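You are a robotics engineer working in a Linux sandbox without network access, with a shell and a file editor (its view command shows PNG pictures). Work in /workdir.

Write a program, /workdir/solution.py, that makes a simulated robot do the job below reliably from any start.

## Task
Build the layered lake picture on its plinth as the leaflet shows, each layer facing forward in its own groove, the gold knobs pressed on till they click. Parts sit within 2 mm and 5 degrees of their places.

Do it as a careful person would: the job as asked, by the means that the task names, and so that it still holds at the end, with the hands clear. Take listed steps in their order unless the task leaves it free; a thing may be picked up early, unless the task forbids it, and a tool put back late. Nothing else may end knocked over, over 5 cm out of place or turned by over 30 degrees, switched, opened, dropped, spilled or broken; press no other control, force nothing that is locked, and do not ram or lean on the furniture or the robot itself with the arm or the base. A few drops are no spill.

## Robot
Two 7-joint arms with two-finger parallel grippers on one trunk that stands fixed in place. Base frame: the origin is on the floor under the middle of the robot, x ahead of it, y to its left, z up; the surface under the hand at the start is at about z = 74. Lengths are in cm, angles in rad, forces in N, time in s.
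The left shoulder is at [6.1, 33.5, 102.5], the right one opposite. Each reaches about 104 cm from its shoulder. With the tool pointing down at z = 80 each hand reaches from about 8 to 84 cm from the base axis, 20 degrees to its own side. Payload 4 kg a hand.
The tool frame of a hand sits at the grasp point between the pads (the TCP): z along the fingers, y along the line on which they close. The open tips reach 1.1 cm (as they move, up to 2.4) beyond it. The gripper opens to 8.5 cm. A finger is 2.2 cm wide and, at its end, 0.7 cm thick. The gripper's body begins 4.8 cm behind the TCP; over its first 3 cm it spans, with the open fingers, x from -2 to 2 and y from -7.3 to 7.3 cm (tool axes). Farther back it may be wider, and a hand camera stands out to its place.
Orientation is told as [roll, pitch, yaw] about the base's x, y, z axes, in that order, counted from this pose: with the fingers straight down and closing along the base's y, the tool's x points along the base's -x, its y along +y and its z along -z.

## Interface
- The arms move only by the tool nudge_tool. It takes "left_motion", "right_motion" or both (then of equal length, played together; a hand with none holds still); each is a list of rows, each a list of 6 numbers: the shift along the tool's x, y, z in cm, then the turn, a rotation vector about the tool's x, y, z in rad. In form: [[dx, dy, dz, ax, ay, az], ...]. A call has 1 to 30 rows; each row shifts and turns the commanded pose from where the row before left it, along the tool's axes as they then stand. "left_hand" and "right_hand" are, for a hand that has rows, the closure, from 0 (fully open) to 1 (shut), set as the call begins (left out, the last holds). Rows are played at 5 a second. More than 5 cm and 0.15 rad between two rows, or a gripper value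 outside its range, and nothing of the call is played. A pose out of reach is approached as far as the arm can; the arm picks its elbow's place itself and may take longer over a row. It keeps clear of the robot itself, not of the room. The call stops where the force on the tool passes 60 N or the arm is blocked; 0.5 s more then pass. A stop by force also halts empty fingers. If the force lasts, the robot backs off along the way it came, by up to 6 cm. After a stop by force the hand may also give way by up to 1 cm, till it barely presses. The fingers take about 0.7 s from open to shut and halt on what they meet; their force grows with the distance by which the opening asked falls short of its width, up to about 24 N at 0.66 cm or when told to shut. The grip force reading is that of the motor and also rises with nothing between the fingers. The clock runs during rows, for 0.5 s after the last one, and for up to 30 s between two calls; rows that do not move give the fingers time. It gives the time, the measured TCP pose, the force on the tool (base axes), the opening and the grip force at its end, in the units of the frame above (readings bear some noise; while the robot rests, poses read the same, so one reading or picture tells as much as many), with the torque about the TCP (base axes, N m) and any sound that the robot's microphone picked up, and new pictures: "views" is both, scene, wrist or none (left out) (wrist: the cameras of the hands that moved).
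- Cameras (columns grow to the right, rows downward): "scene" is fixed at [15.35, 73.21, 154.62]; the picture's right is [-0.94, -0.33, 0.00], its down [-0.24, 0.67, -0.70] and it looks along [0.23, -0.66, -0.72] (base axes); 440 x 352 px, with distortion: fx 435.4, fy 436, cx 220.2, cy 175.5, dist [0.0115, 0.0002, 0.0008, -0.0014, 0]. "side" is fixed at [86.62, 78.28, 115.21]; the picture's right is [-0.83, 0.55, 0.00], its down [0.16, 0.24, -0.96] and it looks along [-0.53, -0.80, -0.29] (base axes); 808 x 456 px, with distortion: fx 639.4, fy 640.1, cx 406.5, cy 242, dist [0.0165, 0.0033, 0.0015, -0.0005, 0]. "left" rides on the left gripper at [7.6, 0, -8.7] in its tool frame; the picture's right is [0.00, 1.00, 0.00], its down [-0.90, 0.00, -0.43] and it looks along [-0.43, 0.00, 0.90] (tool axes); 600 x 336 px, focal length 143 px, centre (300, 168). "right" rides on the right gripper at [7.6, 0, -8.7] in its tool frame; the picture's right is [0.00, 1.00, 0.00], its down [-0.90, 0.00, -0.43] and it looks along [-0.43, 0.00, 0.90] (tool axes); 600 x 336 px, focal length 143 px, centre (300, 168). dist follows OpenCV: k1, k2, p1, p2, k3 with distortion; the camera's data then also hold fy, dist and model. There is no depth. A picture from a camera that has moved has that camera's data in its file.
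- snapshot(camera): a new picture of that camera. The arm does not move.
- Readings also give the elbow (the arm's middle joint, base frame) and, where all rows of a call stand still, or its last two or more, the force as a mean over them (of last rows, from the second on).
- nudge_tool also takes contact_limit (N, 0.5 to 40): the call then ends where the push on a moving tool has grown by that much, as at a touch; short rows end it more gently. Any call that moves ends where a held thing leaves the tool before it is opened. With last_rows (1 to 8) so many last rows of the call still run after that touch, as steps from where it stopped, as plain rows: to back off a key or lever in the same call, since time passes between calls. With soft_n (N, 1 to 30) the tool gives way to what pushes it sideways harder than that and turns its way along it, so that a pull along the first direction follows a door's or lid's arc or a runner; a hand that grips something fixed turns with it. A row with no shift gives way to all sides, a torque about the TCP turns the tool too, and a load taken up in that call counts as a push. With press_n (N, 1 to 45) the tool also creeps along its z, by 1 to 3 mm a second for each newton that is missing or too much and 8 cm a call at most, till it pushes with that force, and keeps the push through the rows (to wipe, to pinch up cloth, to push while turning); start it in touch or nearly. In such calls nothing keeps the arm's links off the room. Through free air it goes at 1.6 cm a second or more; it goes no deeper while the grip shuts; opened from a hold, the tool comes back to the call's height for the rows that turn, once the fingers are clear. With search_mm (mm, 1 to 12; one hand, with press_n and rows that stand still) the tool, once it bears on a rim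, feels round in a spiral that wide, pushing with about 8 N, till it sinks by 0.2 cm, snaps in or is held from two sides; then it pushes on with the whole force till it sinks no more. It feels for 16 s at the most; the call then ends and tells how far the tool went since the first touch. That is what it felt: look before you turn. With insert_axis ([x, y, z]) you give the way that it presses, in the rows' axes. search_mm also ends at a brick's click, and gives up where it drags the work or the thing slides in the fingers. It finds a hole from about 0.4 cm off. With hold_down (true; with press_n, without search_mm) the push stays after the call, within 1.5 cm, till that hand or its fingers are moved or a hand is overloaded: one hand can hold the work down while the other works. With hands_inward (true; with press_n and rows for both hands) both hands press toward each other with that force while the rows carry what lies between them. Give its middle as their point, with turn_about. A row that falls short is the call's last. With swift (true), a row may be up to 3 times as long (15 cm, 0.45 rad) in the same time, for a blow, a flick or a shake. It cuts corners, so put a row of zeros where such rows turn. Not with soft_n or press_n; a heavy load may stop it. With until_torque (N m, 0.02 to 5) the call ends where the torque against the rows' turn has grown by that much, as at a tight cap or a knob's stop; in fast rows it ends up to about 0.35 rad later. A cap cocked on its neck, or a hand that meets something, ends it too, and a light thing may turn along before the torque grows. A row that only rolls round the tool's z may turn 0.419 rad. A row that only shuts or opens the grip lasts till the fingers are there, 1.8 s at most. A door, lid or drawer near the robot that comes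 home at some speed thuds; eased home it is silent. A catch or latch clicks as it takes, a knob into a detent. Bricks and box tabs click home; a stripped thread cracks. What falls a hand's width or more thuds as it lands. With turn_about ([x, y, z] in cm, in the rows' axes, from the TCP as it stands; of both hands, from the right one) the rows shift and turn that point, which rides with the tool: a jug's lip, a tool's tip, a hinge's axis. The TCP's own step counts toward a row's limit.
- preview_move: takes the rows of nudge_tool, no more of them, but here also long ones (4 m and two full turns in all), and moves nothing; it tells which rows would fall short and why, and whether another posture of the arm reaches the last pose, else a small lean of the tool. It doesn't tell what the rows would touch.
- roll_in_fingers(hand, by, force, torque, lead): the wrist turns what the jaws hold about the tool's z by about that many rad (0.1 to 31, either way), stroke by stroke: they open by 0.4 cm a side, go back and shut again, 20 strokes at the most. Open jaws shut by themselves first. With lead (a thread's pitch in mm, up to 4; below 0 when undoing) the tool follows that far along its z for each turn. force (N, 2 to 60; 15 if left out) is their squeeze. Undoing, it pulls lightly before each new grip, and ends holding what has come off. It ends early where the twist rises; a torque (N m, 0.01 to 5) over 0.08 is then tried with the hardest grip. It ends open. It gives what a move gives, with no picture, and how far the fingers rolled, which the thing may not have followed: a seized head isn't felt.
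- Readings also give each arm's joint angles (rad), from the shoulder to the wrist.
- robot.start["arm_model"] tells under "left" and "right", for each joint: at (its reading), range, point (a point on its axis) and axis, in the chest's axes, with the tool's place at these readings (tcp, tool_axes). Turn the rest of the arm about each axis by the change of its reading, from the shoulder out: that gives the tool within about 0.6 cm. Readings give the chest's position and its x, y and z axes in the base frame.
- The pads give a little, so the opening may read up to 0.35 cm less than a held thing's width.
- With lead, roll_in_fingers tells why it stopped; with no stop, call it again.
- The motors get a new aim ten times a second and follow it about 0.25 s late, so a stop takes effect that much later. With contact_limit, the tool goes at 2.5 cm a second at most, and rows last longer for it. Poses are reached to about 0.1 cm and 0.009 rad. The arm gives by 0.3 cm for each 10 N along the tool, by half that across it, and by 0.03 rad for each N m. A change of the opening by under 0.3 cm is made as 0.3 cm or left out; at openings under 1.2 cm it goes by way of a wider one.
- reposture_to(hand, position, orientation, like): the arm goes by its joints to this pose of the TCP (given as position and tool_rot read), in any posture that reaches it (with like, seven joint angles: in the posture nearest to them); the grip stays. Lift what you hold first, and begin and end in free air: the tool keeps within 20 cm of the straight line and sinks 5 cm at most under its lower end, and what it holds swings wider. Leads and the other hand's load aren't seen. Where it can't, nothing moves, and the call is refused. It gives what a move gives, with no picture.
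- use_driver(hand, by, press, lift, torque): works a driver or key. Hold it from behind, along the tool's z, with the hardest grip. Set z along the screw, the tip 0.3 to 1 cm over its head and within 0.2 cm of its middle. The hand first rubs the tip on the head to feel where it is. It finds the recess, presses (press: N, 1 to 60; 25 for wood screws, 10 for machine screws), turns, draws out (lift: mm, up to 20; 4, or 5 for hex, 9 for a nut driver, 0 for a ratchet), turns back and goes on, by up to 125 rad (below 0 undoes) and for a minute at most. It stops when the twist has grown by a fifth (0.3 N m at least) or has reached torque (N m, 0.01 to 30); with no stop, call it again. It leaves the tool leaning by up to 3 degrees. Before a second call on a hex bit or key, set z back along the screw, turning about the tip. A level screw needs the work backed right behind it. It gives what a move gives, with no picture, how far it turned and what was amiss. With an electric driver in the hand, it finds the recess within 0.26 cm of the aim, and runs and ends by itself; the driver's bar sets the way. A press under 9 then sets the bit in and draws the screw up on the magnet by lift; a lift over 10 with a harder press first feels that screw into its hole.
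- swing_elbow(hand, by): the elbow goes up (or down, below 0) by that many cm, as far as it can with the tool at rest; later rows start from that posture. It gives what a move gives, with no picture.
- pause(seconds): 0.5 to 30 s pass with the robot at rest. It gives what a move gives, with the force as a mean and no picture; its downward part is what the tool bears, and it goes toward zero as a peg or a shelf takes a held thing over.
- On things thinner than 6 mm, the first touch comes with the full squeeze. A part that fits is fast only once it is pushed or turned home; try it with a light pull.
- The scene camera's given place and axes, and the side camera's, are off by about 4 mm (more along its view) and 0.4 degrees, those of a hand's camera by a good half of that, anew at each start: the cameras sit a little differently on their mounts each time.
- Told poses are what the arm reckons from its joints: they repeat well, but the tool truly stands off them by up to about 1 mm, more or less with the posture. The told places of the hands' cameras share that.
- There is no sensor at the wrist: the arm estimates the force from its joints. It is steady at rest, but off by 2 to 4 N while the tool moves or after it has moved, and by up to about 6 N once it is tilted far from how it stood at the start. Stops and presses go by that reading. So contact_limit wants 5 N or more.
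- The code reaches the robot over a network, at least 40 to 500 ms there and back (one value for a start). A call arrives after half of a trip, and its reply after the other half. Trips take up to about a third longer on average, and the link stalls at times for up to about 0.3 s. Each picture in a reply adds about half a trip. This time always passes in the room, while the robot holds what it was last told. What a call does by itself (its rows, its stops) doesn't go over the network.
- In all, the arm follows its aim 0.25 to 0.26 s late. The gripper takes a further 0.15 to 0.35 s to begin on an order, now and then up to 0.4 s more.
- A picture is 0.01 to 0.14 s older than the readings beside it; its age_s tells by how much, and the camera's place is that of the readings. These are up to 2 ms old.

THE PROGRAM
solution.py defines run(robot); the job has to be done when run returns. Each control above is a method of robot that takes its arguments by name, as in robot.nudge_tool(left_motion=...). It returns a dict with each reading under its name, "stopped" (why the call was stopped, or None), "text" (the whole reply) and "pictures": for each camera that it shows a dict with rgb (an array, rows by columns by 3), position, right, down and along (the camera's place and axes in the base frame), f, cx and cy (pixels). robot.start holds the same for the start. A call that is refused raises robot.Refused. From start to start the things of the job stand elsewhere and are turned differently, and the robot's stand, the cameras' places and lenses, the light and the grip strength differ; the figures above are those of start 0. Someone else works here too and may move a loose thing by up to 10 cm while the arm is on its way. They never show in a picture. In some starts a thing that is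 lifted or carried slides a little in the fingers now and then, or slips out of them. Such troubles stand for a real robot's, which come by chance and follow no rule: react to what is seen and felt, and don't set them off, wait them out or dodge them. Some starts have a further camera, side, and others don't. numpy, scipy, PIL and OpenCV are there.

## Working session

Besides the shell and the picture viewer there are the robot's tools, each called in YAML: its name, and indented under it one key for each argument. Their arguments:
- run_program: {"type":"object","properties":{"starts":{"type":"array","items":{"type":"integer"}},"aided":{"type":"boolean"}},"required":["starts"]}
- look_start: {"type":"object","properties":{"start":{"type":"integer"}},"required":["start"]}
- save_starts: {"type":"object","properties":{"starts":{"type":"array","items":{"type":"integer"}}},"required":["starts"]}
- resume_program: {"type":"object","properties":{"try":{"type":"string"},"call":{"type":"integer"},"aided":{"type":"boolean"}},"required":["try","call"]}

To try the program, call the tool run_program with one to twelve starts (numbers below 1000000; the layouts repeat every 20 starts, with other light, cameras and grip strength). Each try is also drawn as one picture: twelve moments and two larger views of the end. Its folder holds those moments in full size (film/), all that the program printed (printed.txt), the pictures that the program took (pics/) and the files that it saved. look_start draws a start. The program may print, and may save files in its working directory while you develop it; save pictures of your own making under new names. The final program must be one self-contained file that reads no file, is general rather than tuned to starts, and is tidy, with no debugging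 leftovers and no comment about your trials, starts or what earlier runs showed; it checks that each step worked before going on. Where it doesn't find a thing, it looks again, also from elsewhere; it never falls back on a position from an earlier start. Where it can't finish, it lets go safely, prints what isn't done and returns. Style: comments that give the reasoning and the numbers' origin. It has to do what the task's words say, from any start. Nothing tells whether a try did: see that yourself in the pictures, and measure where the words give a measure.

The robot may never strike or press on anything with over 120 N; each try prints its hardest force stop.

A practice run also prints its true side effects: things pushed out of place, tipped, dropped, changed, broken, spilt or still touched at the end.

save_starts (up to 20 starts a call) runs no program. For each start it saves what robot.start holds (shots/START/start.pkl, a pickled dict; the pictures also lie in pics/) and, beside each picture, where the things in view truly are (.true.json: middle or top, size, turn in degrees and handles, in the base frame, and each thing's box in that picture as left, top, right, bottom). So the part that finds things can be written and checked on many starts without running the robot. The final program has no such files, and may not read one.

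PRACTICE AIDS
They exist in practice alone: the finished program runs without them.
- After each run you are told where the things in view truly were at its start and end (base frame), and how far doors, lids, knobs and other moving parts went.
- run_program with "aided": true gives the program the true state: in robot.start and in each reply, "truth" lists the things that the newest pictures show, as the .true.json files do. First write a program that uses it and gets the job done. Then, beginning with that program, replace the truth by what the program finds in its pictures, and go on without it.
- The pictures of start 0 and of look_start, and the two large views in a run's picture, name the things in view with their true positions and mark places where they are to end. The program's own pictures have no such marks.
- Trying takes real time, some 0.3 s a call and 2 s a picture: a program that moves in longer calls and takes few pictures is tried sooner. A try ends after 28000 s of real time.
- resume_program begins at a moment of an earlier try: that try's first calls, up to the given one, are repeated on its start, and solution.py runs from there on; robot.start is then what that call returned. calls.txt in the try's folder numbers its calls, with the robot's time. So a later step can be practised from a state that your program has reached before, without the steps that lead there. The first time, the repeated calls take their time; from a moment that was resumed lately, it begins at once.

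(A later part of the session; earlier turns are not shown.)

```bash
cd /workdir; sed -n 1,300p src/m_builder.py
```

```text
# ---------------------------------------------------------------- the job

TOP = TABLE + PLINTH[2] + PANEL[2]      # of the sides' panels, once they stand in the plinth
CLEAR = TOP + 6.5                       # TCP height at which empty fingers pass over pins and knobs
WALL = 42.0                             # a wall may stand this far to the right of the frame board's middle


def camera_over(point, z, yaw):
    """The tool pose, fingers down, that puts the camera at height z over the point."""
    pose = hand_down([0, 0, 0], yaw)
    return pose.shifted([point[0], point[1], z] - pose.R @ MOUNT.p)


def refine(views, pose, edges, spread, reaches=(6, 3, 1.5), boxes=None):
    """Fit a thing's pose to the pictures; spread is its expected error along and about its axes."""
    fit = Fit(views, lambda x: [(v.camera, pose.moved(x)) for v in views], edges, np.zeros(6),
              np.maximum(spread, 1e-4), reaches, boxes)
    return pose.moved(fit.x), fit


def slid_in_pads(view, held, edges, height, shift, least=0.03):
    """A part that slides may also turn, about its point at this height, and move across by about shift.

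    Returns its pose in the tool's frame. Under 0.03 rad a picture is no surer of the turn than the grip was.
    """
    pivot = Pose(held([0, 0, height]))

    def slid(x):
        return pivot.moved([x[0], 0, 0, 0, x[1], 0]) * pivot.inv * held

    fit = Fit([view], lambda x: [(view.camera, view.tool * slid(x))], edges, [0, 0], [shift, 0.1], (14, 4, 2))
    note("  slid", view.index, "%.2f %.1f" % (fit.x[0], np.degrees(fit.x[1])), fit.count, fit.sought)
    return slid(fit.x * [1, abs(fit.x[1]) > least]) if fit.share > 0.7 else held


class Builder:
    def __init__(self, robot):
        self.right, self.left = Hand(robot, "right"), Hand(robot, "left")
        self.parked, self.calibrated = set(), set()
        self.active = self.right        # the hand at work
        self.plinth = self.board = self.rack_board = self.rack_pose = self.leaflet = None
        self.built = []                 # (pose, low, high) of what stands on the plinth, in its frame
        self.marks = []                 # (pose, edges) of those things that help to measure it
        self.spare = []                 # the box of the side that still stands on its board
        self.rack = {}                  # the slot of each layer that isn't built in yet
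        self.rack_sure = False          # whether the rack was last found where it was expected
        self.last = None                # where the step's side, layer or plate was last known to be
        self.astray = False             # whether it has to be sought
        self.crowns = []                # (seat, height) of the knobs and roses in their places
        self.overview, self.emptied = None, []      # the last high picture, and spots cleared since
        self.hints = []                 # where one may lie that didn't get to its seat
        self.misses = []                # tool poses at which a knob or rose could not be gripped
        self.passed_on = []             # places at which one was left to the other hand

    # ---- hands

    def park(self, hand):
        """Out to its own side, clear of the other arm and of the work."""
        if hand not in self.parked:
            shoulder = hand.chain.points[1]
            place = [shoulder[0] + 36, shoulder[1] + np.copysign(18, shoulder[1]), TOP + 19]
            place[1] = max(place[1], hand.chain.wall + 13)          # the camera stands out by 10 cm
            self.reach(hand, [hand_down(place, k * np.pi / 4) for k in range(8)], CLEAR + 4)
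            self.parked.add(hand)

    def other(self, hand):
        return self.left if hand is self.right else self.right

    def use(self, hand):
        self.park(self.other(hand))
        self.parked.discard(hand)
        self.active = hand
        if hand not in self.calibrated and self.plinth:
            self.calibrate(hand)

    @staticmethod
    def effort(hand, poses):
        """How far the last joint has to turn, and the tool to lean, to pass these poses; inf if out of reach."""
        postures = [hand.chain.posture(pose, margin=0.25) for pose in poses]
        if any(q is None for q in postures):
            return np.inf
        rolls = np.array([hand.q[6] + hand.q[2]] + [q[6] for q in postures])
        awkward = 4 * np.maximum(np.abs(rolls[1:]) - 2.2, 0).sum() + 30 * any(q[2] for q in postures)
        return np.abs(np.diff(rolls)).sum() + awkward + 100 * max(1 + pose.R[2, 2] for pose in poses)

    def easiest(self, hand, options, poses=lambda option: [option], extra=0.0):
        efforts = np.array([self.effort(hand, poses(option)) for option in options]) + extra
        if not options or efforts.min() == np.inf:
            raise Awkward("out of the %s hand's reach" % hand.side)
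        return options[int(efforts.argmin())]

    def reach(self, hand, poses, height, extra=0.0):
        """Go to the easiest of these poses to which there is a way."""
        efforts = np.array([self.effort(hand, [pose]) for pose in poses]) + extra
        for k in np.argsort(efforts)[:min(np.isfinite(efforts).sum(), 3)]:
            with suppress(Awkward):
                return hand.travel(poses[k], height)
        raise Awkward("out of the %s hand's reach" % hand.side)

    def strain(self, hand, kind, grip, seats):
        """The least effort of bringing a part to a seat in this grip, from the height at which it is measured."""
        return min(self.effort(hand, [(self.plinth * seat * grip.pose).raised(z) for z in (kind.rise, 0)]) for seat in seats)

    def easiest_grip(self, hand, kind, part, seats):
        """The tool's pose on a part, and the width, of the grip that best suits its place and one of its seats."""
        ways = list(product(kind.usual[:kind.plain], seats))
        grip, _ = self.easiest(hand, ways, lambda way: [part * way[0].pose, self.plinth * way[1] * way[0].pose],
                               [grip.flaw + 50 * np.isinf(self.strain(hand, kind, grip, [seat])) for grip, seat in ways])
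        return grip.pose, grip.width

    def look_down(self, hand, point, z, yaws=np.arange(8) * np.pi / 4):
        """A picture from over the point; from lower down if the arm can't hold the camera so high."""
        poses = [camera_over(point, z, yaw) for yaw in yaws]
        poses = [pose.at_height(min(pose.p[2], hand.chain.ceiling(pose) - 1)) for pose in poses]
        lowest = min(z + MOUNT.p[2], max(pose.p[2] for pose in poses)) - 3
        self.reach(hand, [pose for pose in poses if pose.p[2] > max(lowest, CLEAR - 2)], hand.safe)
        return hand.look()

    # ---- the plinth

    def boxes(self, view, load=None, plinth=None):
        """What hides the plinth; a load is (pose in the tool's frame, low, high)."""
        boxes = [Box((plinth or self.plinth) * pose, low, high) for pose, low, high in self.built]
        return boxes + ([Box(view.tool * load[0], *load[1:])] if load else [])

    def top_marks(self, view, pose):
        return [e.placed(place) for place, more in self.marks for e in more(view, pose * place)]

    def edges(self, view, pose):
        return plinth_edges(view, pose) + self.top_marks(view, pose)

    def track_plinth(self, view, load=None, guesses=()):
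        """Measure the plinth near where it was last seen, or near other guesses. False if it isn't there."""
        def fitted(guess, *reaches):
            return refine([view], guess, self.edges, [0.5, 0.5, 0.05, 0, 0, 0.05], (*reaches, 6, 3, 1.5),
                          lambda view: self.boxes(view, load, guess))

        pose, fit = fitted(self.plinth)
        if fit.share < 0.75:
            pose, fit = max([(pose, fit), fitted(self.plinth, 14, 10), *map(fitted, guesses)], key=lambda found: found[1].share)
        note("  plinth", view.index, fit.x[:3], "%.2f" % np.degrees(fit.x[5]), fit.error[:2], fit.count, fit.sought)
        if fit.share < 0.55 or fit.error[:2].max() > 0.1:
            return False
        self.plinth = pose.at_height(TABLE + PLINTH[2])
        return True

    def seek_plinth(self, hand):
        """Look for the plinth from high up. What is built on it hides part of it, so its wood is only a hint."""
        for shift in ([0, 0], [-6, -8], [-6, 8]):
            view = self.look_down(hand, self.plinth.p[:2] + shift, TOP + 27)
            pose, _ = find_plinth([view], self.plinth.p)
            pose = pose * flat(0, 0, 0, np.pi * (abs(wrap(pose.yaw - self.plinth.yaw)) > np.pi / 2))
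            note("  sought plinth", pose.p)
            if self.track_plinth(view, None, [pose * Pose([x, y, 0]) for x in np.arange(-3, 4, 1.5) for y in (-1.5, 0, 1.5)]):
                return
        raise Trouble("the plinth isn't to be seen")

    def face_plinth(self, view):
        """Settle which way the plinth faces: its dark slots lie toward the back."""
        spots = np.array([[s * SLOT[0], y, -0.2] for s in (-1, 1) for y in np.arange(1.4, 3.1, 0.2)])
        ways = [self.plinth, self.plinth * flat(0, 0, 0, np.pi)]
        self.plinth = min(ways, key=lambda way: view.sample(view.pixels(way(spots)), view.colours.light).mean())

    def calibrate(self, hand):
        """Find how the camera sits on its mount, from three turns of the hand over the plinth."""
        for _ in range(3):
            away = self.plinth.p - hand.chain.points[0]
            yaws = np.arctan2(away[1], away[0]) - np.radians([70, 180, 290])
            views = []
            for yaw in yaws[::-1 if (hand.q[6] + hand.q[2]) < 0 else 1]:
                hand.travel(camera_over(self.plinth.p, TOP + 15.5, yaw), CLEAR)
                views.append(hand.look())
                if len(views) == 1 and not self.built:
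                    self.plinth, _ = find_plinth(views, self.plinth.p)
                    self.face_plinth(views[0])
            guess = self.plinth
            # The mount is said to be off by about 3 mm and 0.3 degrees.
            fit = Fit(views, lambda x: [(v.told.moved(x[:6]), guess.moved(np.r_[x[6:9], 0, 0, x[9]])) for v in views],
                      self.edges, np.zeros(10), [0.3] * 3 + [0.005] * 3 + [1, 1, 0.02, 0.1], (7, 4, 2, 1.5), self.boxes)
            note("cal", hand.side, MOUNT.R @ fit.x[:3], np.degrees(fit.x[3:6]), fit.x[6:9], fit.count, fit.sought)
            if fit.share > 0.75:
                hand.fix = Pose().moved(fit.x[:6])
                self.plinth = guess.moved(np.r_[fit.x[6:9], 0, 0, fit.x[9]])
                self.plinth.p[2] = TABLE + PLINTH[2]
                self.calibrated.add(hand)
                return
            self.seek_plinth(hand)
        raise Trouble("the %s camera could not be calibrated" % hand.side)

    def survey(self, hand):
        """Find the plinth and the two boards from high over the middle of the table."""
        for place in ([40, -4], [48, -14], [32, 4]):
            view = self.look_down(hand, place, TOP + 35, [0, -np.pi])
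            plinth, plinth_fit = find_plinth([view])
            plate, plate_fit = find_plate([view], footprint(plinth, 10, 6.4))
            board, board_fit = find_board([view], near(plate.p, 14))
            rack, rack_fit = find_board([view], ~near(board.p, 25))
            note("survey", plinth.p, plinth_fit, plate.p, plate_fit, board.p, board_fit, rack.p, rack_fit)
            if min(plinth_fit, plate_fit) > 0.45 and min(board_fit, rack_fit) > 0.3:
                self.plinth, self.board, self.rack_board = plinth, board, rack
                self.rack_pose = rack * flat(0, 0, 0, np.pi / 2)
                self.leaflet = find_leaflet(view, (board.p + rack.p) / 2)
                self.right.chain.wall = board.p[1] - WALL
                return
        raise Trouble("the plinth and the two boards aren't all to be seen")

    def hover(self, hand, poses_for, *load):
        """Go to one of poses_for(plinth), the first if it can be, and look; follow the plinth if it has moved."""
        for _ in range(3):
            poses = poses_for(self.plinth)
            self.reach(hand, poses, hand.safe, 25 * np.arange(len(poses)))
            view = hand.look()
            if self.track_plinth(view, load):
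                return view
            self.seek_plinth(hand)
        raise Trouble("the plinth can't be measured")

    # ---- the sides

    def board_views(self, hand, board):
        """Two pictures from over a board, and the board in them."""
        for _ in range(2):
            views = [self.look_down(hand, board.p[:2] + [6 * s, 1.5 * s], TOP + 27, [-np.pi / 2, np.pi / 2]) for s in (-1, 1)]
            found, fit = find_board(views, near(board.p, 14))
            note("  board", found.p, np.degrees(found.yaw), fit)
            if fit < 0.3:
                raise Trouble("a board isn't to be seen")
            moved, board = np.linalg.norm(found.p - board.p), found
            if moved < 3:
                break
        return views, board

    def take_side(self, hand, kind, slots):
        self.last = self.board
        views, self.board = self.board_views(hand, self.board)
        sides = find_sides(views, footprint(self.board, *BOARD[:2]))
        if not sides:
            raise Trouble("no side stands on the board")
        side, *others = sorted(sides, key=lambda side: np.linalg.norm(side.p - self.plinth.p))
        self.spare = [Box(other, *SIDE_BOX) for other in others]
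        grip, width = self.easiest_grip(hand, kind, side, slots)
        end_on = self.easiest(hand, [way.pose for way in kind.usual[:2]], lambda look: [side * look, side * grip])
        for good in (0.75, 0.65, 0.55):         # a doubtful fit has to come out the same again
            hand.travel((side * end_on).raised(6), CLEAR, min(width + 2, 7.4))
            view = hand.look()
            side, fit = refine([view], side, side_edges, [0.4, 0.4, 0.05, 0.003, 0.003, 0.08])
            note("side seen", view.index, fit.x[:3], np.degrees(fit.x[3:]), fit.count, fit.sought)
            if fit.share < 0.45:
                break
            if fit.share > good and (good == 0.75 or np.abs(fit.x[:2]).max() < 0.15):
                return self.take(hand, side, grip, width)
        raise Trouble("the side isn't where it was")

    def take(self, hand, part, grip, width, frail=False):
        """Come down on a part and grip it. Returns its pose in the tool's frame."""
        goal = part * grip
        hand.travel(goal.raised(np.clip(hand.aim.p[2] - goal.p[2], 3.5, 6)), hand.aim.p[2])
        return self.close_on(hand, part, grip, width, frail=frail)

    @staticmethod
    def close_on(hand, part, grip, width, slack=0.0, frail=False):
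        """Go straight on to a part and grip it; the tips may meet the ground up to slack before they are there."""
        start, goal, opening = hand.aim, part * grip, hand.width
        if hand.advance(goal, 0.5, 8):
            if np.linalg.norm(hand.pose.p - goal.p) > slack:
                hand.move(start)
                raise Trouble("the fingers met something on their way")
            # They stay on it with about 5 N, for all that they reach further as they shut.
            hand.play([hand.aim * Pose([0, 0, finger_reach(opening) - finger_reach(width) + 0.15])])
        got = hand.pinch(width) if frail else hand.grip(0)
        note("  gripped %.2f %.0f N" % (got, hand.reply[hand.side + "_gripper_force"]), goal.inv(hand.pose.p))
        if abs(got - width) > 0.08 + 0.08 * width:
            hand.grip(opening)
            hand.move(start)
            raise Trouble("the fingers closed to %.2f cm, not %.2f" % (got, width))
        hand.origin = goal, opening
        # The pads turn and centre the part; only its place along them stays as it was seen.
        held = hand.look().tool.inv * part
        hand.held = Pose(np.array([1, 0, 1]) * held.p + [0, grip.inv.p[1], 0], grip.inv.R)
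        return hand.held

    def fetch(self, hand, kind, seats, from_kit):
        """Take a big part in a grip that will do at one of its seats. Returns the hand that has it, and how."""
        return self.rescue(kind, seats) if self.astray else (hand, from_kit(hand, kind, seats))

    def set_side(self, hand):
        # The far one first, so that the second needn't pass over it.
        slots = [flat(sign * SLOT[0], SLOT[1], 0, np.pi * (sign > 0)) for sign in (-1, 1)]
        slot = max((slot for slot in slots if not any(np.allclose(slot.p, pose.p) for pose, *_ in self.built)),
                   key=lambda slot: np.linalg.norm((self.plinth * slot).p - self.board.p))
        hand, held = self.fetch(hand, Side(), [slot], self.take_side)
        hand.safe = max(hand.safe, CLEAR + 9)
        hand.move((hand.aim.raised(2.4), 0.8))
        if not any(self.plug_side(hand, slot, held) for _ in range(2)):
            raise Trouble("the side's tenon doesn't go into its slot")
        self.right_side(hand, slot, held)
        self.built.append((slot, *SIDE_BOX))
        self.spare = []
```

```bash
cd /workdir; sed -n 301,530p src/m_builder.py
```

```text
        self.marks.append((slot, top_edges))

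    def plug_side(self, hand, slot, held):
        """Bring the held side's tenon into its slot. Returns whether it went in."""
        # The pads hold 3 cm of the side, so it may hang up to that much lower than it was taken.
        self.hover(hand, lambda plinth: [(plinth * slot * held.inv).raised(TENON + 3.3)], held, *SIDE_BOX)
        seat, height = self.plinth * slot, 3.3
        for _ in range(3):
            # A touch beside the slot tells how far it has slid.
            home = seat * held.inv
            hand.move(hand.aim.raised(0.5), home.shifted(0.5 * seat.R[:, 0]).raised(TENON + height))
            rim = hand.touch(home.p[2] + TENON - 0.6)
            slide, height = rim - home.p[2] - TENON, 0.7
            note("  rim %.2f" % slide)
            if abs(slide) < 0.25:
                break
            view = hand.look()
            held = view.tool.inv * (view.tool * held).raised(-slide)
            held = slid_in_pads(view, held, held_side_edges, PANEL[2] - 1, 0.5)
        fed = hand.feed(home, rim, rim - TENON + 0.1, pattern(0.13, 0.35))
        hand.move(hand.aim.raised(0 if fed else 2))
        return fed

    def right_side(self, hand, slot, held):
        """Press the side home and let go. A tenon can wedge with the side leaning; then it is set upright."""
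        width, grip = hand.width, held.inv
        for _ in range(3):
            hand.press(10)
            hand.let_go(min(width + 2, 7.4), 6)
            self.last, self.astray = self.plinth * slot, True       # should the check fail, this is where to look
            view = self.look_down(hand, self.last.p, TOP + 15, hand.aim.yaw + np.arange(4) * np.pi / 2)
            if not self.track_plinth(view, (view.tool.inv * self.last, *SIDE_BOX)):
                self.seek_plinth(hand)
            seat = self.plinth * slot
            _, fit = refine([view], seat, top_edges, [0.3, 0.6, 0.1, 0, 0, 0.01], (10, 5, 2, 1.5))
            note("  side top", view.index, fit.x[:3], fit.count, fit.sought)
            if fit.share < 0.4:
                raise Trouble("the side doesn't stand in its slot")
            if abs(fit.x[1]) < 0.25:            # the ribs' bevels take up 0.3 cm
                return
            self.take(hand, seat * Pose([0, 0, 0.1], turn([-fit.x[1] / PANEL[2], 0, 0])), grip, width)
            hand.origin = None
            hand.check(hand.play(hand.line((seat * grip).raised(0.1), 0.15)))
        raise GiveUp("a side sticks aslant in its slot")

    # ---- the layers

    def read_rack(self, hand):
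        """Find the rack, and by their colours which layer stands in which slot."""
        views, self.rack_board = self.board_views(hand, self.rack_board)
        slots = list(self.rack.values()) or range(-3, 4)
        pose, fit = find_rack(views, slots, self.rack_board)
        if fit < 0.3:
            raise Trouble("the layers aren't to be seen in their rack")
        self.rack_pose = pose
        if not self.rack:
            tints = [layer_tint(views, pose * Pose([0, RACK_PITCH * k, 0])) for k in slots]
            costs = np.array([[layer.unlike(seen) for seen in tints] for layer in LAYERS])
            _, chosen = linear_sum_assignment(costs)
            note("rack", pose.p, np.degrees(pose.yaw), fit, chosen, costs[np.arange(7), chosen])
            self.rack = {layer: slots[k] for layer, k in zip(LAYERS, chosen)}

    def stand(self, layer):
        return self.rack_pose * Pose([0, RACK_PITCH * self.rack[layer], 0])

    def take_layer(self, hand, kind, grooves):
        if self.rack:
            self.last = self.stand(kind)
        if not self.rack_sure:
            self.read_rack(hand)
        self.last = layer = self.stand(kind)
        self.rack_sure = False
        grip, width = self.easiest_grip(hand, kind, layer, grooves)
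        for looks in range(3):
            over = camera_over(layer.p, layer.p[2] + LAYER[2] + 15.5, (layer * grip).yaw - np.pi)
            hand.travel(over * Pose([0.3, 0, 0]), hand.aim.p[2] if looks else CLEAR, 1.7)
            view = hand.look()
            fits = [(*refine([view], layer * leaning(lean), layer_edges, [0.6, 0.4, 0.3, 0.003, 0.002, 0.04], (7, 7, 3, 1.5)), lean)
                    for lean in (0, 1, -1)]
            layer, fit, lean = max(fits, key=lambda found: found[1].share - 0.15 * abs(found[2]))
            layer = flat(*layer.p[:2], TABLE + BOARD[2], layer.yaw)
            note(kind.name, view.index, fit.x[:3], np.degrees(fit.x[3:]), fit.error[:2], fit.count, fit.sought, lean or "")
            if fit.share < 0.5:
                break
            if fit.share > 0.8 and fit.error[0] < 0.06:
                self.rack_pose, self.rack_sure = layer * self.stand(kind).inv * self.rack_pose, True
                return self.take(hand, layer * leaning(lean), grip, width)
        raise Trouble("the %s isn't where it was" % kind.name)

    def set_layer(self, hand, kind):
        groove = Pose([0, SLOT[1] + GROOVE_PITCH * (3 - LAYERS.index(kind)), 0])
        hand, held = self.fetch(hand, kind, [groove], self.take_layer)
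        hand.safe = max(hand.safe, CLEAR + 8.5)
        hand.move((hand.aim.raised(1.6), 0.8))
        # From beside the plinth, best from behind, the lower corner shows against the table and the frame is in sight.
        lookouts = [Pose([0, y, PANEL[2] + 3.5]) for y in (7.5, -7.5)]
        seen, along = None, 0.0
        for across in (0, 0, 0, 0.15, -0.15, 0, 0.3, -0.3, 0.15, -0.15, 0, 0):
            view = self.hover(hand, lambda plinth: [plinth * pose * held.inv for pose in lookouts], held, *LAYER_BOX)
            # From one picture to the next, even the least turn in the pads shows.
            before, seen = seen, slid_in_pads(view, seen or held, layer_corner, LAYER[2] - 0.5, 0.001, 0)
            held = seen * before.inv * held if before else slid_in_pads(view, held, layer_corner, LAYER[2] - 0.5, 0.001)
            end = self.slide_in(hand, self.plinth * groove * Pose([along, across, 0]), held)
            if end is None:
                if self.seat_layer(hand, self.plinth * groove, kind.name):
                    break
                held, seen, end = hand.held, None, 0
            along, hand.safe = np.clip(along - 0.2 * end, -0.6, 0.6), hand.aim.p[2]      # the mouth is 0.55 cm too wide
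        else:
            raise Trouble("the %s doesn't slide in" % kind.name)
        del self.rack[kind]
        self.built.append((groove, *LAYER_BOX))
        hand.rise(4)
        self.track_plinth(hand.look())

    @staticmethod
    def slide_in(hand, seat, held):
        """Lower a layer into its grooves. If it won't go, draw it out and tell which end met something (-1, 0, 1)."""
        home = seat * held.inv
        # The fingers are thicker than the gap to the last layer, so they stop just over its top.
        tips = home([[-1.1, 0, finger_reach(0)], [1.1, 0, finger_reach(0)]])[:, 2].min()
        hand.move(home.raised(PANEL[2] + 3.5))
        # 4 N on a corner turn the layer in the pads. The force reading misses that, but the arm's give shows it.
        gives = []
        for height in (PANEL[2] + 1.2, PANEL[2] - 0.55, PANEL[2] - 1.2, TOP + 0.1 - tips):
            goal = hand.aim.at_height(home.p[2] + height)
            stopped = hand.advance(goal, 0.5, 8)
            gives.append(np.r_[hand.pose.p[2] - goal.p[2], turn_of(hand.pose.R @ goal.R.T) @ seat.R[:, 1]])
            lag, tilt = gives[-1] - gives[0]
            note("  give %.2f %.2f" % (lag, np.degrees(tilt)), stopped)
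            if stopped or (lag > 0.14 and len(gives) < 4):
                note("  blocked", hand.pose.p - home.p)
                hand.move((home.at_height(max(hand.pose.p[2], home.p[2] + PANEL[2]) + 0.5), 1.5), home.raised(PANEL[2] + 3.5))
                return -np.sign(tilt) * (abs(tilt) > 0.003)
        return None

    def seat_layer(self, hand, seat, name):
        """Let the layer run down its last 3 cm; if the shutting fingers still meet it, they push it down.

        Returns whether it is home. If not, the hand has drawn it out again.
        """
        hand.play([hand.aim] * 2, 1.3)
        (source, opening), hand.origin, hand.safe = hand.origin, None, CLEAR
        if hand.grip(0) < 0.12:
            return True
        tool = hand_down(hand.aim.p, hand.aim.yaw - np.pi)
        hand.move(hand.aim.raised(4), tool.raised(4), opening=1.3)
        for _ in range(3):                      # it wedges like a drawer, so the higher end has to give first
            ends = [seat([x, 0, LAYER[2]]) for x in (-4.5, 4.5)]
            heights = []
            for end in ends:
                heights.append(hand.feel(tool, end, -0.1, 3.8))
                hand.move(hand.aim.at_height(tool.p[2] + 4))
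            note("  ends", heights)
            if max(heights) < 0.25:
                return True
            if min(heights) > 0.8:              # it rides on a rib, and a push would only pry the sides apart
                self.last, self.astray, source = seat.raised(np.mean(heights)), True, source * hand.held
                grip = Pose(np.r_[seat.p[:2], TOP - 0.1 + finger_reach(0)], tool.R)
                hand.move(grip.at_height(hand.aim.p[2]), opening=1.7)
                held = self.close_on(hand, self.last, self.last.inv * grip, 2 * LAYER[1], 0.3)
                hand.origin, hand.safe = (source * held.inv, opening), CLEAR + 10
                hand.move(((seat * held.inv).raised(PANEL[2] + 3.5), 1.5))
                return False
            hand.feel(tool, ends[int(np.argmax(heights))], -0.1, 3.8)
            hand.press(15)
            hand.move(hand.aim.at_height(tool.p[2] + 4))
        raise GiveUp("the %s sticks in its grooves" % name)

    # ---- the top plate

    def take_plate(self, hand, kind, seats):
        self.last = self.board
        view = self.look_down(hand, self.board.p, TOP + 24)
        plate, fit = find_plate([view], footprint(self.plinth, 10, 6.4))
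        if fit < 0.45:
            raise Trouble("the top plate isn't to be seen")
        plate = plate.at_height(TABLE + 2.3)
        grip, width = self.easiest_grip(hand, kind, plate, seats)
        hand.travel(plate * grip * Pose([-MOUNT.p[0] + 1, 0, -10]), CLEAR, 6.9)
        view = hand.look()
        plate, fit = refine([view], plate, plate_edges, [0.5, 0.5, 0.3, 0, 0, 0.05])
        note("plate", view.index, plate.p, fit.x[:3], np.degrees(fit.x[3:]), fit.count, fit.sought)
        if fit.share < 0.6:
            raise Trouble("the top plate isn't where it was")
        return self.take(hand, plate, grip, width)

    def find_pins(self, hand):
        """The sides lean a little in their slots, so this gives the plinth's pose as their tops have it."""
        self.use(hand)
        view = self.hover(hand, lambda plinth: sorted(
            (camera_over(plinth([0, SLOT[1], 0]), TOP + 15.5, plinth.yaw + yaw) for yaw in (np.pi / 2, -np.pi / 2)),
            key=lambda pose: self.effort(hand, [pose])))
        frame, fit = refine([view], self.plinth, self.top_marks, [0.2, 0.2, 0.05, 0, 0, 0.02], (3, 2, 1.5))
        note("  pins", view.index, fit.x[:3], np.degrees(fit.x[5]), fit.error[:2], fit.count, fit.sought)
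        return frame.at_height(self.plinth.p[2]) if fit.share > 0.5 else self.plinth

    def set_plate(self, hand):
        frame = self.find_pins(hand)
        seats = [flat(0, SLOT[1], PANEL[2] + PLATE[2], yaw) for yaw in (0, np.pi)]      # it fits either way round
        hand, held = self.fetch(hand, Plate(), seats, self.take_plate)
        seat = self.easiest(hand, seats, lambda seat: [frame * seat * held.inv])
        hand.safe = max(hand.safe, CLEAR + 1)
        hand.move((hand.aim.raised(1.6), 0.8))
        # From beside the frame the plate shows against the table, and the camera sees that the pins are still there.
        middle = -0.6 * (seat * held.inv)(MOUNT.p)[0]
        self.reach(hand, [frame * Pose([middle, y, PIN + 4]) * seat * held.inv for y in (8, -11)], hand.safe, [0, 50])
        view = hand.look()
        _, fit = refine([view], frame, self.top_marks, [0.3, 0.3, 0.1, 0, 0, 0.02], boxes=lambda view: [Box(view.tool * held, *PLATE_BOX)])
        note("  pins again", view.index, fit.x[:3], np.degrees(fit.x[5]), fit.error[:2], fit.count, fit.sought)
        if fit.share < 0.4 or np.abs(fit.x[:2]).max() > 0.5:
            raise Trouble("the frame isn't where it was")
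        plate, fit = refine([view], view.tool * held, held_plate_edges, [0.2, 0.1, 0.5, 0.01, 0.02, 0.01], (8, 8, 4, 2, 1.5))
        note("  held", view.index, fit.x[:3], np.degrees(fit.x[3:]), fit.count, fit.sought)
        home = frame * seat * (plate.inv * view.tool if fit.share > 0.7 else held.inv)
        hand.move(home.raised(PIN + 4))
        if not hand.feed(home, home.p[2] + PIN + 0.1, home.p[2] - 0.2, pattern(0.12, 0.3)):
            raise Trouble("the top plate doesn't go on the pins")
        hand.press(12)
        note("  plate depth", hand.pose.p - home.p)
        if hand.pose.p[2] > home.p[2] + 0.4:
            raise Trouble("the top plate didn't go down over the pins")
        hand.let_go(6.9, 6)
        self.built.append((seat, *PLATE_BOX))
        self.marks = [(seat, fitted_plate_edges)]
        self.track_plinth(hand.look())
```

```bash
cd /workdir; sed -n 1,230p src/o_small.py
```

```text
    # ---- knobs and roses

    def obstacles(self):
        """What the gripper has to keep off once the frame is built; the frame comes first."""
        return [Box(self.plinth * Pose([0, SLOT[1], 0]), [-PLATE[0], -PANEL[1], 0], [PLATE[0], PANEL[1], PANEL[2] + PLATE[2]]),
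                *self.furniture(), *(Box(self.plinth * seat, [-1, -1, 0], [1, 1, height]) for seat, height in self.crowns)]

    def close_looks(self, hand, point, taken):
        """Pictures of a point from three sides and from 15 cm up; from sides other than those already taken."""
        boxes, hull = self.obstacles(), np.r_[BODY, finger_points(6, 7)]
        options, extra, margin = [], [], min(0.6 * boxes[0].distance(point[None])[0], 1.3)
        for z in (15, 20, 24):
            for yaw in np.arange(12) * np.pi / 6:
                poses = [camera_over(point + about_z(yaw) @ [x, y, 0], point[2] + z, yaw) for x, y in ((2, -8), (-7, 0), (2, 8))]
                poses = [pose for pose in poses if clearance(pose(hull), boxes) > 1.2 and self.effort(hand, [pose]) < np.inf
                         and not boxes[0].hides(pose(MOUNT.p), point[None], margin)[0]]
                ways = [pose for a, b in zip(poses, poses[1:]) for pose in hand.line(b, 2, a)]
                if len(poses) > 1 and all(clearance(pose(hull), boxes) > 0.8 for pose in ways):
                    options.append(poses)
                    extra.append(z + 6 * (3 - len(poses)) + sum(8 * np.cos(yaw - view.tool.yaw) ** 2 for view in taken[:1]))
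            if sum(len(poses) == 3 for poses in options) > 4:
                break
        try:
            poses = self.easiest(hand, options, lambda poses: poses, np.array(extra))
        except Trouble:
            return []
        self.approach(hand, poses[0], 7.0)
        views = [hand.look()]
        for pose in poses[1:]:
            hand.move(pose)
            views.append(hand.look())
        return views

    def approach(self, hand, goal, opening=None):
        """Go to a pose: low, if the way there is free, else over the frame."""
        low = max(min(hand.aim.p[2], goal.p[2] + 4), goal.p[2], TABLE + 8)
        way, hull = hand.route(goal, low, hand.aim, hand.q), np.r_[BODY, finger_points(2, 7), [[0, 0, 5]]]
        boxes = self.obstacles()
        free = way and all(clearance(pose(hull), boxes) > 1.5 for pose in way[0] if pose.p[2] >= low - 0.01)
        hand.travel(goal, low if free else hand.safe, opening)

    def inspect(self, hand, kind, point):
        """Look closely at a spot. Returns the pose of the part there and the ground round it, or None."""
        views = []
        for _ in range(3):
            views += self.close_looks(hand, point, views)
            outlines = [o for o in (Outline(view, point, kind, hand.table) for view in views) if 1.5 < o.area < 7]
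            if len(outlines) < 2 or (kind is not PinkRose and (goldness(outlines) > 0) != (kind is Knob)):
                note("  not", kind.name, point, len(outlines), len(outlines) > 1 and goldness(outlines))
                return None
            pose, cost, lead = pose_small(outlines, kind, point)
            note("  small", kind.name, views[-1].index, pose([0, 0, 1 if kind is Knob else 1.3]), pose.R[:, 2], "cost %.2f lead %.2f" % (cost, lead))
            point = pose([0, 0, kind.middle])
            if cost > 2.6:                # not the same in all pictures: it may have been moved meanwhile
                views = []
            elif lead > 0.3 or len(views) > 3:
                # What rests on a level top has that top's height, which is known better than it is seen.
                gap = LEVELS - lowest(pose, kind)
                gap = gap[np.abs(gap - 0.15).argmin()]
                pose = pose.raised(gap * (abs(gap - 0.15) < 0.4))
                return pose, Ground([outline.view for outline in outlines] + [self.overview], pose(kind.solid * [1.25, 1.25, 1]))
        return None

    def locate(self, hand, kind):
        """Find a loose part of this kind, from one high place after another."""
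        middle = (self.plinth.p[:2] + self.board.p[:2]) / 2
        places = [middle + [-4, 0], middle + [8, 0], self.plinth.p[:2] + [-8, 14], self.plinth.p[:2] + [8, 12],
                  self.board.p[:2] + [-8, -14]]
        tried = []
        for place in [None] * (self.overview is not None) + places:
            if place is not None:
                try:
                    self.overview = self.look_down(hand, place, TOP + 26, [0, np.pi])
                except Awkward:
                    continue
            for point in self.hints + small_spots(self.overview, kind, self.obstacles()[:1], middle):
                taken = tried + self.emptied * (place is None) + [(self.plinth * seat).p for seat, _ in self.crowns]
                off_table = point[0] < 12 or self.leaflet.inv(point)[0] > 1
                if off_table or any(np.linalg.norm((point - other)[:2]) < 2 for other in taken):
                    continue
                found = self.inspect(hand, kind, point)
                if found:
                    self.emptied.append(point)
                    return found
                tried.append(point)
            if place is not None:
                self.emptied = []
        raise Awkward("no loose %s is to be seen" % kind.name)

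    def lookout(self, hand, kind, tool):
        """Where the hand stops to look, on its way to this pose at a seat."""
        if kind is Knob:                # the camera right above the pin
            return (tool * Pose(-MOUNT.p * [1, 1, 0])).raised(3.5)
        # The rose out of the hole's way: before it, or beside it where the arm is too short for that.
        poses = [tool.shifted(self.plinth.R @ [x, y, PEG + 2.2]) for x, y in ((0, -3.5), (-3, 0), (3, 0))]
        return max(poses, key=lambda pose: min(hand.chain.ceiling(pose), CLEAR + 2))

    def plan_carry(self, hand, kind, part, ground, goals, doubt):
        """How to carry a round part to one of the goals: (pick, put, grip), or None.

        The tool leans against the part's axis; about that axis it is free to turn, at both ends.
        At most doubt points of the gripper may lie where the pictures leave open if there is room.
        """
        boxes, best = self.obstacles(), (np.inf, None)
        fingers, wide = finger_points(kind.width, kind.width + 1.2), finger_points(kind.width, kind.width + 2) * [1.4, 1, 1]
        spins = [flat(0, 0, 0, yaw) for yaw in np.radians(np.arange(0, 360, 18))]
        seat = self.plinth.inv(goals[0].p)
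        seat = abs(seat[0]) < PLINTH[0] and abs(seat[1]) < PLINTH[1]

        def ends(places, grip, seat):
            """The places, in all their turns, at which the arm can hold a grip like this: (cost, roll, place, room)."""
            found = []
            for place in (place * spin for place in places for spin in spins):
                tool = place * grip
                if tool.R[2, 2] > -np.cos(0.9) or abs(tool.R[2, 1]) > 0.35:
                    continue
                ceiling = min(map(hand.chain.ceiling, [tool, self.lookout(hand, kind, tool)] if seat else [tool]))
                rise = ceiling - max(tool.p[2], TOP * seat)
                # The most room that any of these grips leaves: a shallow one, at an edge of the pads.
                room = max(clearance(tool(BODY - [x, 0, 0.9]), boxes) for x in (-0.8, 0.8)) if rise > 5 else 0
                q = hand.chain.posture(tool.raised(2), margin=0.25) if room > 0.3 and self_clear(tool) else None
                if q is not None and (seat or ground.occupied(tool(BODY)) <= doubt / 8):
                    cost = 4 * max(abs(q[6]) - 2.2, 0) + 30 * bool(q[2]) + 30 * (1 + tool.R[2, 2]) + 20 * abs(tool.R[2, 1])
                    crowd = 0 if seat else ground.occupied(tool(wide))
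                    cost += 60 * sum(np.linalg.norm(miss.p - tool.p) < 2 and abs(miss.R[:, 1] @ tool.R[:, 1]) > 0.9
                                     and miss.R[:, 2] @ tool.R[:, 2] > 0.95 for miss in self.misses)
                    found.append((cost + 0.3 * max(10 - rise, 0) + 0.3 * crowd, q[6], place, room))
            return found

        def free(ends, grip, seat, budget):
            """Those of them that leave room for this very grip: (cost, roll, place)."""
            found = []
            for cost, roll, place, room in (end for end in ends if end[0] < budget):
                tool = place * grip
                room = room if room > 4.5 else clearance(tool(BODY), boxes)
                if (room > (0.4 if doubt else 0.7) and clearance(tool(fingers), boxes) > 0.12
                        and (seat or ground.occupied(tool(fingers)) <= doubt)):
                    found.append((cost + max(15 / room - 6, 0), roll, place))
            return found

        tilts = np.radians([tilt_of(part), tilt_of(goals[0])])
        families = [(30 * (1 - np.cos(abs(lean) - tilts)).max(), round_grips(kind, lean))
                    for lean in np.radians(sorted(np.arange(-172.5, 181, 7.5), key=abs))
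                    if np.abs(abs(lean) - tilts).max() < 0.9]
        if kind is Knob and np.abs(np.cos(tilts)).max() < 0.1:
            families += [(0, end_grips(yaw)) for yaw in (0, np.pi)]
        for least, grips in families:
            if not grips or least + 8 * grips[0][0] > best[0]:
                continue
            usual = Pose(np.mean([grip.p for _, grip in grips], 0), grips[0][1].R)
            picks = ends([part], usual, False)
            puts = ends(goals, usual, seat) if any(free(picks, grip, False, best[0]) for _, grip in grips) else []
            for flaw, grip in grips:
                finishes = free(puts, grip, seat, best[0] - 8 * flaw)
                starts = free(picks, grip, False, best[0] - 8 * flaw - min(end[0] for end in finishes)) if finishes else []
                pairs = [(a[0] + b[0] + 8 * flaw + 0.7 * abs(a[1] - b[1]) + 0.5 * abs(a[1] - hand.q[6] - hand.q[2]), (a[2], b[2], grip))
                         for a, b in product(starts, finishes)]
                best = min([best] + pairs, key=lambda option: option[0])
        return best[1]

    def take_small(self, hand, kind, part, grip):
        self.approach(hand, (part * grip).raised(3.5), kind.width + 1.2)
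        shift = seen_shift(hand, hand.look(), kind, part)
        note("  before grip", shift)
        if shift is None or np.linalg.norm(shift) > 0.6:
            raise Trouble("the %s isn't where it was" % kind.name)
        self.misses.append(part * grip)
        held = self.take(hand, part, grip, kind.width, frail=kind is not Knob)
        self.misses.pop()
        hand.safe = CLEAR + 2
        hand.move((hand.aim.raised(2), 0.7))
        return held

    def free_spot(self, hand, heir, point, shunned):
        """A place near the point with bare, level ground all round, that the hand reaches and that suits the heir."""
        colours = self.overview.colours
        bare = np.where(footprint(self.board, BOARD[0] + 1, BOARD[1] + 1),
                        *(plan(self.overview, ground, TABLE + 0.4) > 0.5 for ground in (colours.plain, colours.table)))
        on = footprint(self.board, BOARD[0] - 3, BOARD[1] - 3)
        off = ~footprint(self.board, BOARD[0] + 3, BOARD[1] + 3) & ~footprint(self.rack_board, BOARD[0] + 3, BOARD[1] + 3)
        room = ndimage.distance_transform_edt(ndimage.binary_closing(bare)) * CELL * (on | off)

        def distance(other):
            return np.linalg.norm(GRID - other[:2], axis=-1)

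        for other in shunned:
            room[near(other, 6)] = 0
        cost = (0.2 * distance(point) + np.abs(distance(heir.chain.points[1]) - 40) + 8 * np.maximum(6 - room, 0)
                + 3 * np.maximum(distance(hand.chain.points[1]) - 64, 0)
                + 2 * np.maximum(np.abs(distance(self.plinth.p) - 28) - 6, 0) + 2 * np.maximum(34 - GRID[..., 0], 0)
                + 2 * np.maximum(GRID[..., 0] - 4 - self.board.p[0], 0) + 10 * ~on + 1000 * (room < 2.5))
        at = np.unravel_index(cost.argmin(), cost.shape)
        if room[at] < 2.5:
            raise Trouble("there is no free place on the table")
        return np.r_[GRID[at], TABLE + BOARD[2] * on[at]]

    @staticmethod
    def resting(kind, spot, tilt, heading):
        pose = along(tilted(tilt, heading))
        return pose.shifted(spot - [*pose([0, 0, kind.middle])[:2], lowest(pose, kind) - 0.05])

    def put_down(self, hand, kind, goal):
        """Set a held knob or rose down, the tool at this pose, and draw back."""
        hand.travel(goal.raised(2.2), hand.safe)
        hand.touch(goal.p[2])
        hand.let_go(kind.width + 0.9, 4)

    def plan_step(self, hand, kind, part, ground, goal, shunned):
        """The next carry, if there is one, and the hand that is to go on from there (None if it ends at the goal)."""
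        def carry(hand, part, goals):
            return self.plan_carry(hand, kind, part, ground, goals, doubt) if goals else None

        def ready(part):
            return round(tilt_of(part)) in kind.ready

        def rests(spot, tilt, drop=0.0):
            return [self.resting(kind, spot, tilt, heading).raised(drop) for heading in headings(tilt)]

        def onward(hand, part):
            return carry(hand, part, [goal] if ready(part) else rests(spots[hand], *kind.rests[0]))

        here, other = part([0, 0, kind.middle]), self.other(hand)
        shunned.append(here)
        spots = {heir: self.free_spot(hand, heir, here, shunned) for heir in (hand, other)}
        for doubt in (0, 8, 32):
            way = onward(hand, part)
            if way:
                return way, None if ready(part) else hand
            if all(np.linalg.norm(here - point) > 2 for point in self.passed_on) and onward(other, part):
```

```bash
cd /workdir; sed -n 231,450p src/o_small.py
```

```text
                self.passed_on.append(here)
                raise Awkward("the %s is easier for the other hand" % kind.name)
            for heir, spot in spots.items():
                for tilt, drop in kind.rests:
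                    puts, ends = rests(spot, tilt, drop), rests(spot, min(tilt, 90))
                    way = carry(hand, part, puts) and carry(hand, part, [put for put, end in zip(puts, ends) if onward(heir, end)])
                    if way:
                        return way, heir
        # Failing all that, it is brought as it lies to where there is more room.
        return carry(hand, part, rests(spots[hand], tilt_of(part))), hand

    def plan_shove(self, hand, kind, part, ground):
        """The first and the last pose in which the shut fingers can push a part toward the open."""
        middle, boxes, options = part([0, 0, kind.middle]), self.obstacles(), []
        tips, top = finger_points(0, 0.2), part(kind.body)[:, 2].max()
        for heading, length in product(range(0, 360, 10), (4.5, 7)):
            way = tilted(90, heading)
            track = middle + np.outer(np.linspace(0, length, 8), way)
            # The table ends some 21 cm before the boards' middle.
            if clearance(track, boxes) < clearance(track[:1], boxes) - 0.15 or track[-1, 0] < min(self.board.p[0] - 16, middle[0]):
                continue
            # More than 58 cm out, the arms can hardly lean their hands any more.
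            room = sum(min(box.distance(track[-1:])[0], 4) for box in boxes) - 0.6 * max(track[-1, 0] - 58, 0)
            for side, lean, aside, depth in product((90, 270), np.arange(-0.75, 0.8, 0.25), (0, -0.6, 0.6), (0.9, 0.4)):
                tool = hand_down(middle, np.radians(heading + side), lean) * Pose([aside, 0, -finger_reach(0)])
                tool = tool.raised(top - depth - tool(tips)[:, 2].min())
                poses = [tool.shifted(k * way) for k in np.linspace(-3.6, length - 2, 4)]
                options.append((3 * abs(lean) + abs(aside) - 2 * depth - room, poses))
        for _, poses in sorted(options, key=lambda option: option[0]):
            if (all(clearance(pose(tips), boxes) > 0.2 and clearance(pose(BODY), boxes) > 0.6 for pose in poses)
                    and ground.occupied(poses[0](tips)) < 8 and self_clear(poses[0]) and self.effort(hand, poses) < np.inf):
                return poses[0], poses[-1]
        raise Awkward("the %s can't be gripped as it lies" % kind.name)

    def shove(self, hand, kind, part, ground):
        """Free a part that lies too close to something to be gripped."""
        first, last = self.plan_shove(hand, kind, part, ground)
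        note("  shove", first.p, last.p, "lean %.0f" % (180 - tilt_of(first)))
        self.approach(hand, first.raised(4), 0)
        if not hand.advance(first, 0.4, 6):
            hand.advance(last, 0.4, 6)
        hand.move(hand.aim.shifted(0.1 * (first.p - last.p) + 4 * UP))

    def fetch_small(self, hand, kind, goal):
        """Pick up a part in a grip that will do at the goal; one that lies awkwardly is first turned over."""
        found, shunned = self.locate(hand, kind), []
        for _ in range(5):
            way, heir = self.plan_step(hand, kind, *found, goal, shunned)
            if way is None:
                self.shove(hand, kind, *found)
                raise Trouble("the %s can't be gripped as it lies" % kind.name)
            pick, put, grip = way
            note("  way", heir and heir.side, put.p, "lean %.0f pick %.0f put %.0f" % (180 - tilt_of(grip), 180 - tilt_of(pick * grip), 180 - tilt_of(put * grip)), grip.R[2, 0] < 0, grip.inv([0, 0, np.mean(kind.flank)]))
            held = self.take_small(hand, kind, pick, grip)
            if heir is None:
                return held, put
            self.put_down(hand, kind, put * held.inv)
            self.emptied = [point for point in self.emptied if np.linalg.norm(point - put.p) > 4]
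            if heir is not hand:
                raise Awkward("the %s is easier for the other hand" % kind.name)
            found = self.inspect(hand, kind, put([0, 0, kind.middle]))
            if found is None:
                raise Trouble("the %s has rolled away" % kind.name)
        raise Awkward("the %s can't be gripped as it lies" % kind.name)

    def place_knob(self, hand, seat):
        """Put a knob loosely over its pin. Returns the tool's pose there and the middle of the knob's top."""
        top = Pose([0, SLOT[1], PANEL[2] + PLATE[2]])
        held, put = self.fetch_small(hand, Knob, self.plinth * seat)
        grip = (self.plinth * seat).inv * put * held.inv
        # The frame has some play on the plinth, so the pin is found from the plate, seen from right above it.
        view = self.hover(hand, lambda plinth: [self.lookout(hand, Knob, plinth * seat * grip)], held, [-1, -1, 0], [1, 1, 3.5])
        plate, fit = refine([view], self.plinth * top, fitted_plate_edges, [0.15, 0.15, 0.03, 0, 0, 0.01], (3, 1.5))
        note("  plate", view.index, fit.x[:3], np.degrees(fit.x[5]), fit.error[:2], fit.count, fit.sought)
        home = plate * top.inv * seat * grip
        depth = PIN - PLATE[2]
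        # A touch off the pin's middle tells how far the knob has slid in the pads.
        aside = home.shifted(0.35 * home.R[:, 1])
        hand.move(aside.raised(3.5), aside.raised(depth + 2))
        rim = hand.touch(home.p[2] + depth - 0.25)
        note("  rim %.2f" % (rim - home.p[2] - depth))
        # The hole has under 1 mm of play and the arm scatters by half that, so the nearest places get two goes.
        if not hand.feed(home, rim, max(rim - depth, home.p[2]) + 0.2, pattern(0.11, 0.25) + pattern(0.1, 0.42)):
            raise Trouble("the knob doesn't go on its pin")
        middle = np.r_[(hand.pose * held).p[:2], (self.plinth * seat).p[2] + Knob.height]
        hand.let_go(Knob.width + 0.8, 3.5)
        return home, middle

    def set_knob(self, hand, sign):
        seat = Pose([sign * SLOT[0], SLOT[1], PANEL[2] + PLATE[2]])
        tool, middle = self.place_knob(hand, seat)
        # The pads would slide along the knob before it clicks, so their tips press it home: squarely, if the arm can.
        upright = hand_down(middle + 4.5 * UP, tool.yaw - np.pi)
        if hand.chain.follow(hand.line(upright), hand.q) is not None:
            tool = upright
        for _ in range(2):
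            high = hand.feel(tool, middle, 0.7)
            note("  top %.2f" % high)
            if high < -0.35:
                raise Trouble("the knob isn't on its pin")
            clicked = any(hand.press(force) for force in (16, 22, 30, 38))
            note("  pressed", clicked, hand.pose.p - tool.p)
            hand.rise(4)
            if clicked:
                self.crowns.append((seat, Knob.height))
                return
        raise GiveUp("the knob doesn't click")

    def looks_seated(self, hand, kind, seat):
        """Whether the pictures show a rose upright and low in its hole."""
        pose, _ = self.inspect(hand, kind, seat([0, 0, kind.middle])) or (Pose(), None)
        return tilt_of(pose) < 1 and np.linalg.norm(pose.p - seat.p) < 0.8 and pose.p[2] < seat.p[2] + 0.15

    def set_rose(self, hand, kind, sign):
        seat = Pose([sign * ROSE_HOLE[0], ROSE_HOLE[1], -PEG])
        # The pads reach past the flower for a surer hold; the rose drops the last 0.55 cm by itself.
        held, put = self.fetch_small(hand, kind, (self.plinth * seat).raised(0.55))
        grip = (self.plinth * seat).inv * put.raised(-0.55) * held.inv
        view = self.hover(hand, lambda plinth: [self.lookout(hand, kind, plinth * seat * grip)],
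                          held, [-1.2, -1.2, -1], [1.2, 1.2, kind.height])
        plinth, fit = refine([view], self.plinth, plinth_edges, [0.15, 0.15, 0.03, 0, 0, 0.01], (3, 1.5), self.boxes)
        note("  front", view.index, fit.x[:3], np.degrees(fit.x[5]), fit.error[:2], fit.count, fit.sought)
        home = plinth * seat * grip
        # A touch beside the hole tells how far the rose has slid in the pads.
        aside = home.shifted(-sign * plinth.R[:, 0])
        hand.move(aside.raised(PEG + 2.2))
        rim = hand.touch(home.p[2] + PEG - 0.5)
        note("  rim %.2f" % (rim - home.p[2] - PEG))
        end = max(rim - PEG, home.p[2] + 0.55) + 0.05
        if not hand.feed(home, rim, end, [np.zeros(3)]):
            hand.press(9, 2, search_mm=4)
            note("  search", hand.pose.p - home.p, "%.2f %.2f" % (rim - hand.pose.p[2], rim - end))
            if hand.pose.p[2] > rim - 0.6 * (rim - end) and not hand.feed(home, rim, end, pattern(0.11, 0.4)):
                raise Trouble("the %s doesn't go into its hole" % kind.name)
        hand.let_go(kind.width + 0.6, 3)
        top = (plinth * seat)([0, -0.4, kind.height])           # off the middle, for room at the frame
        high = hand.feel(home, top, 0.7)
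        note("  rose top %.2f" % high)
        if high > 0.15:
            hand.press(8)
            high = hand.feel(home, top, 0.7)
            note("  pressed, top %.2f" % high)
        hand.rise(4)
        if abs(high) > 0.35 and not self.looks_seated(hand, kind, plinth * seat):
            self.hints = [top]
            raise Trouble("the %s isn't in its hole" % kind.name)
        self.crowns.append((seat, kind.height))

    # ---- the whole job

    def recover(self, hand):
        """After a failed step: put back what the hand holds, and take the hand up."""
        if hand.origin and hand.width > 0.15:
            place, opening = hand.origin
            try:
                self.park(self.other(hand))
                hand.travel(place.raised(5), hand.safe)
            except Trouble:
                place = place.at_height(TABLE + 2.5)        # then wherever it is, but set down, not dropped
            hand.touch(place.p[2])
            hand.let_go(opening, 4)
        hand.origin, hand.safe, self.overview = None, CLEAR, None
        # Where the other arm or a joint's stop is in the way, the hand rises nearer to its own side.
        inward = unit((hand.chain.points[1] + [36, 0, 0] - hand.aim.p) * [1, 1, 0])
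        for shift in (0, 5, 10):
            with suppress(Awkward):
                pose = hand.aim.shifted(shift * inward)
                return hand.move(pose.at_height(max(pose.p[2], min(CLEAR, hand.chain.ceiling(pose)))))

    def attempt(self, step, hand, *arguments):
        """Do a step; where it fails, start it afresh. A knob or rose may then go to the other hand."""
        self.last, self.astray, self.hints, self.active = None, False, [], hand
        for tries in range(12):
            try:
                note("==", step.__name__, [getattr(a, "name", a) for a in arguments], hand.side, hand.robot.n, "t%.0f" % hand.robot.t)
                if not self.astray:
                    self.use(hand)
                return step(hand, *arguments)
            except FAILURES as why:
                reason = why
                note("!!", step.__name__, why, hand.robot.n, traceback.format_exc()[-400:] * (not isinstance(why, Trouble)))
                print("!!", step.__name__, why)
                # A big part that has fallen, or has failed twice from its place in the kit, is sought anew.
                if self.last and isinstance(why, Lost):
                    self.last = self.active.pose * self.active.held
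                self.astray = bool(self.last and (self.astray or tries or isinstance(why, Lost)))
                with suppress(*FAILURES):
                    self.active.look()
                    self.recover(self.active)
                if step in (self.set_knob, self.set_rose) and isinstance(why, Awkward):
                    hand = self.other(hand)
        raise GiveUp(reason)

    def build(self):
        right, left = self.right, self.left
        steps = [("the look at the kit", self.survey, right),
                 ("the first side", self.set_side, right),
                 ("the second side", self.set_side, right),
                 *(("the " + layer.name, self.set_layer, left, layer) for layer in LAYERS),
                 ("the top plate", self.set_plate, right),
                 ("the left knob", self.set_knob, right, -1),
                 ("the right knob", self.set_knob, right, 1),
                 ("the green rose", self.set_rose, right, GreenRose, 1),
                 ("the pink rose", self.set_rose, right, PinkRose, -1)]
        for number, (_, *step) in enumerate(steps):
            try:
                self.attempt(*step)
            except GiveUp as why:
                print("Stopped: %s. Not done: %s." % (why, ", ".join(name for name, *_ in steps[number:])))
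                break
        else:
            print("The lake picture is built.")
        for hand in (self.left, self.right):
            with suppress(*FAILURES):
                self.park(hand)
```

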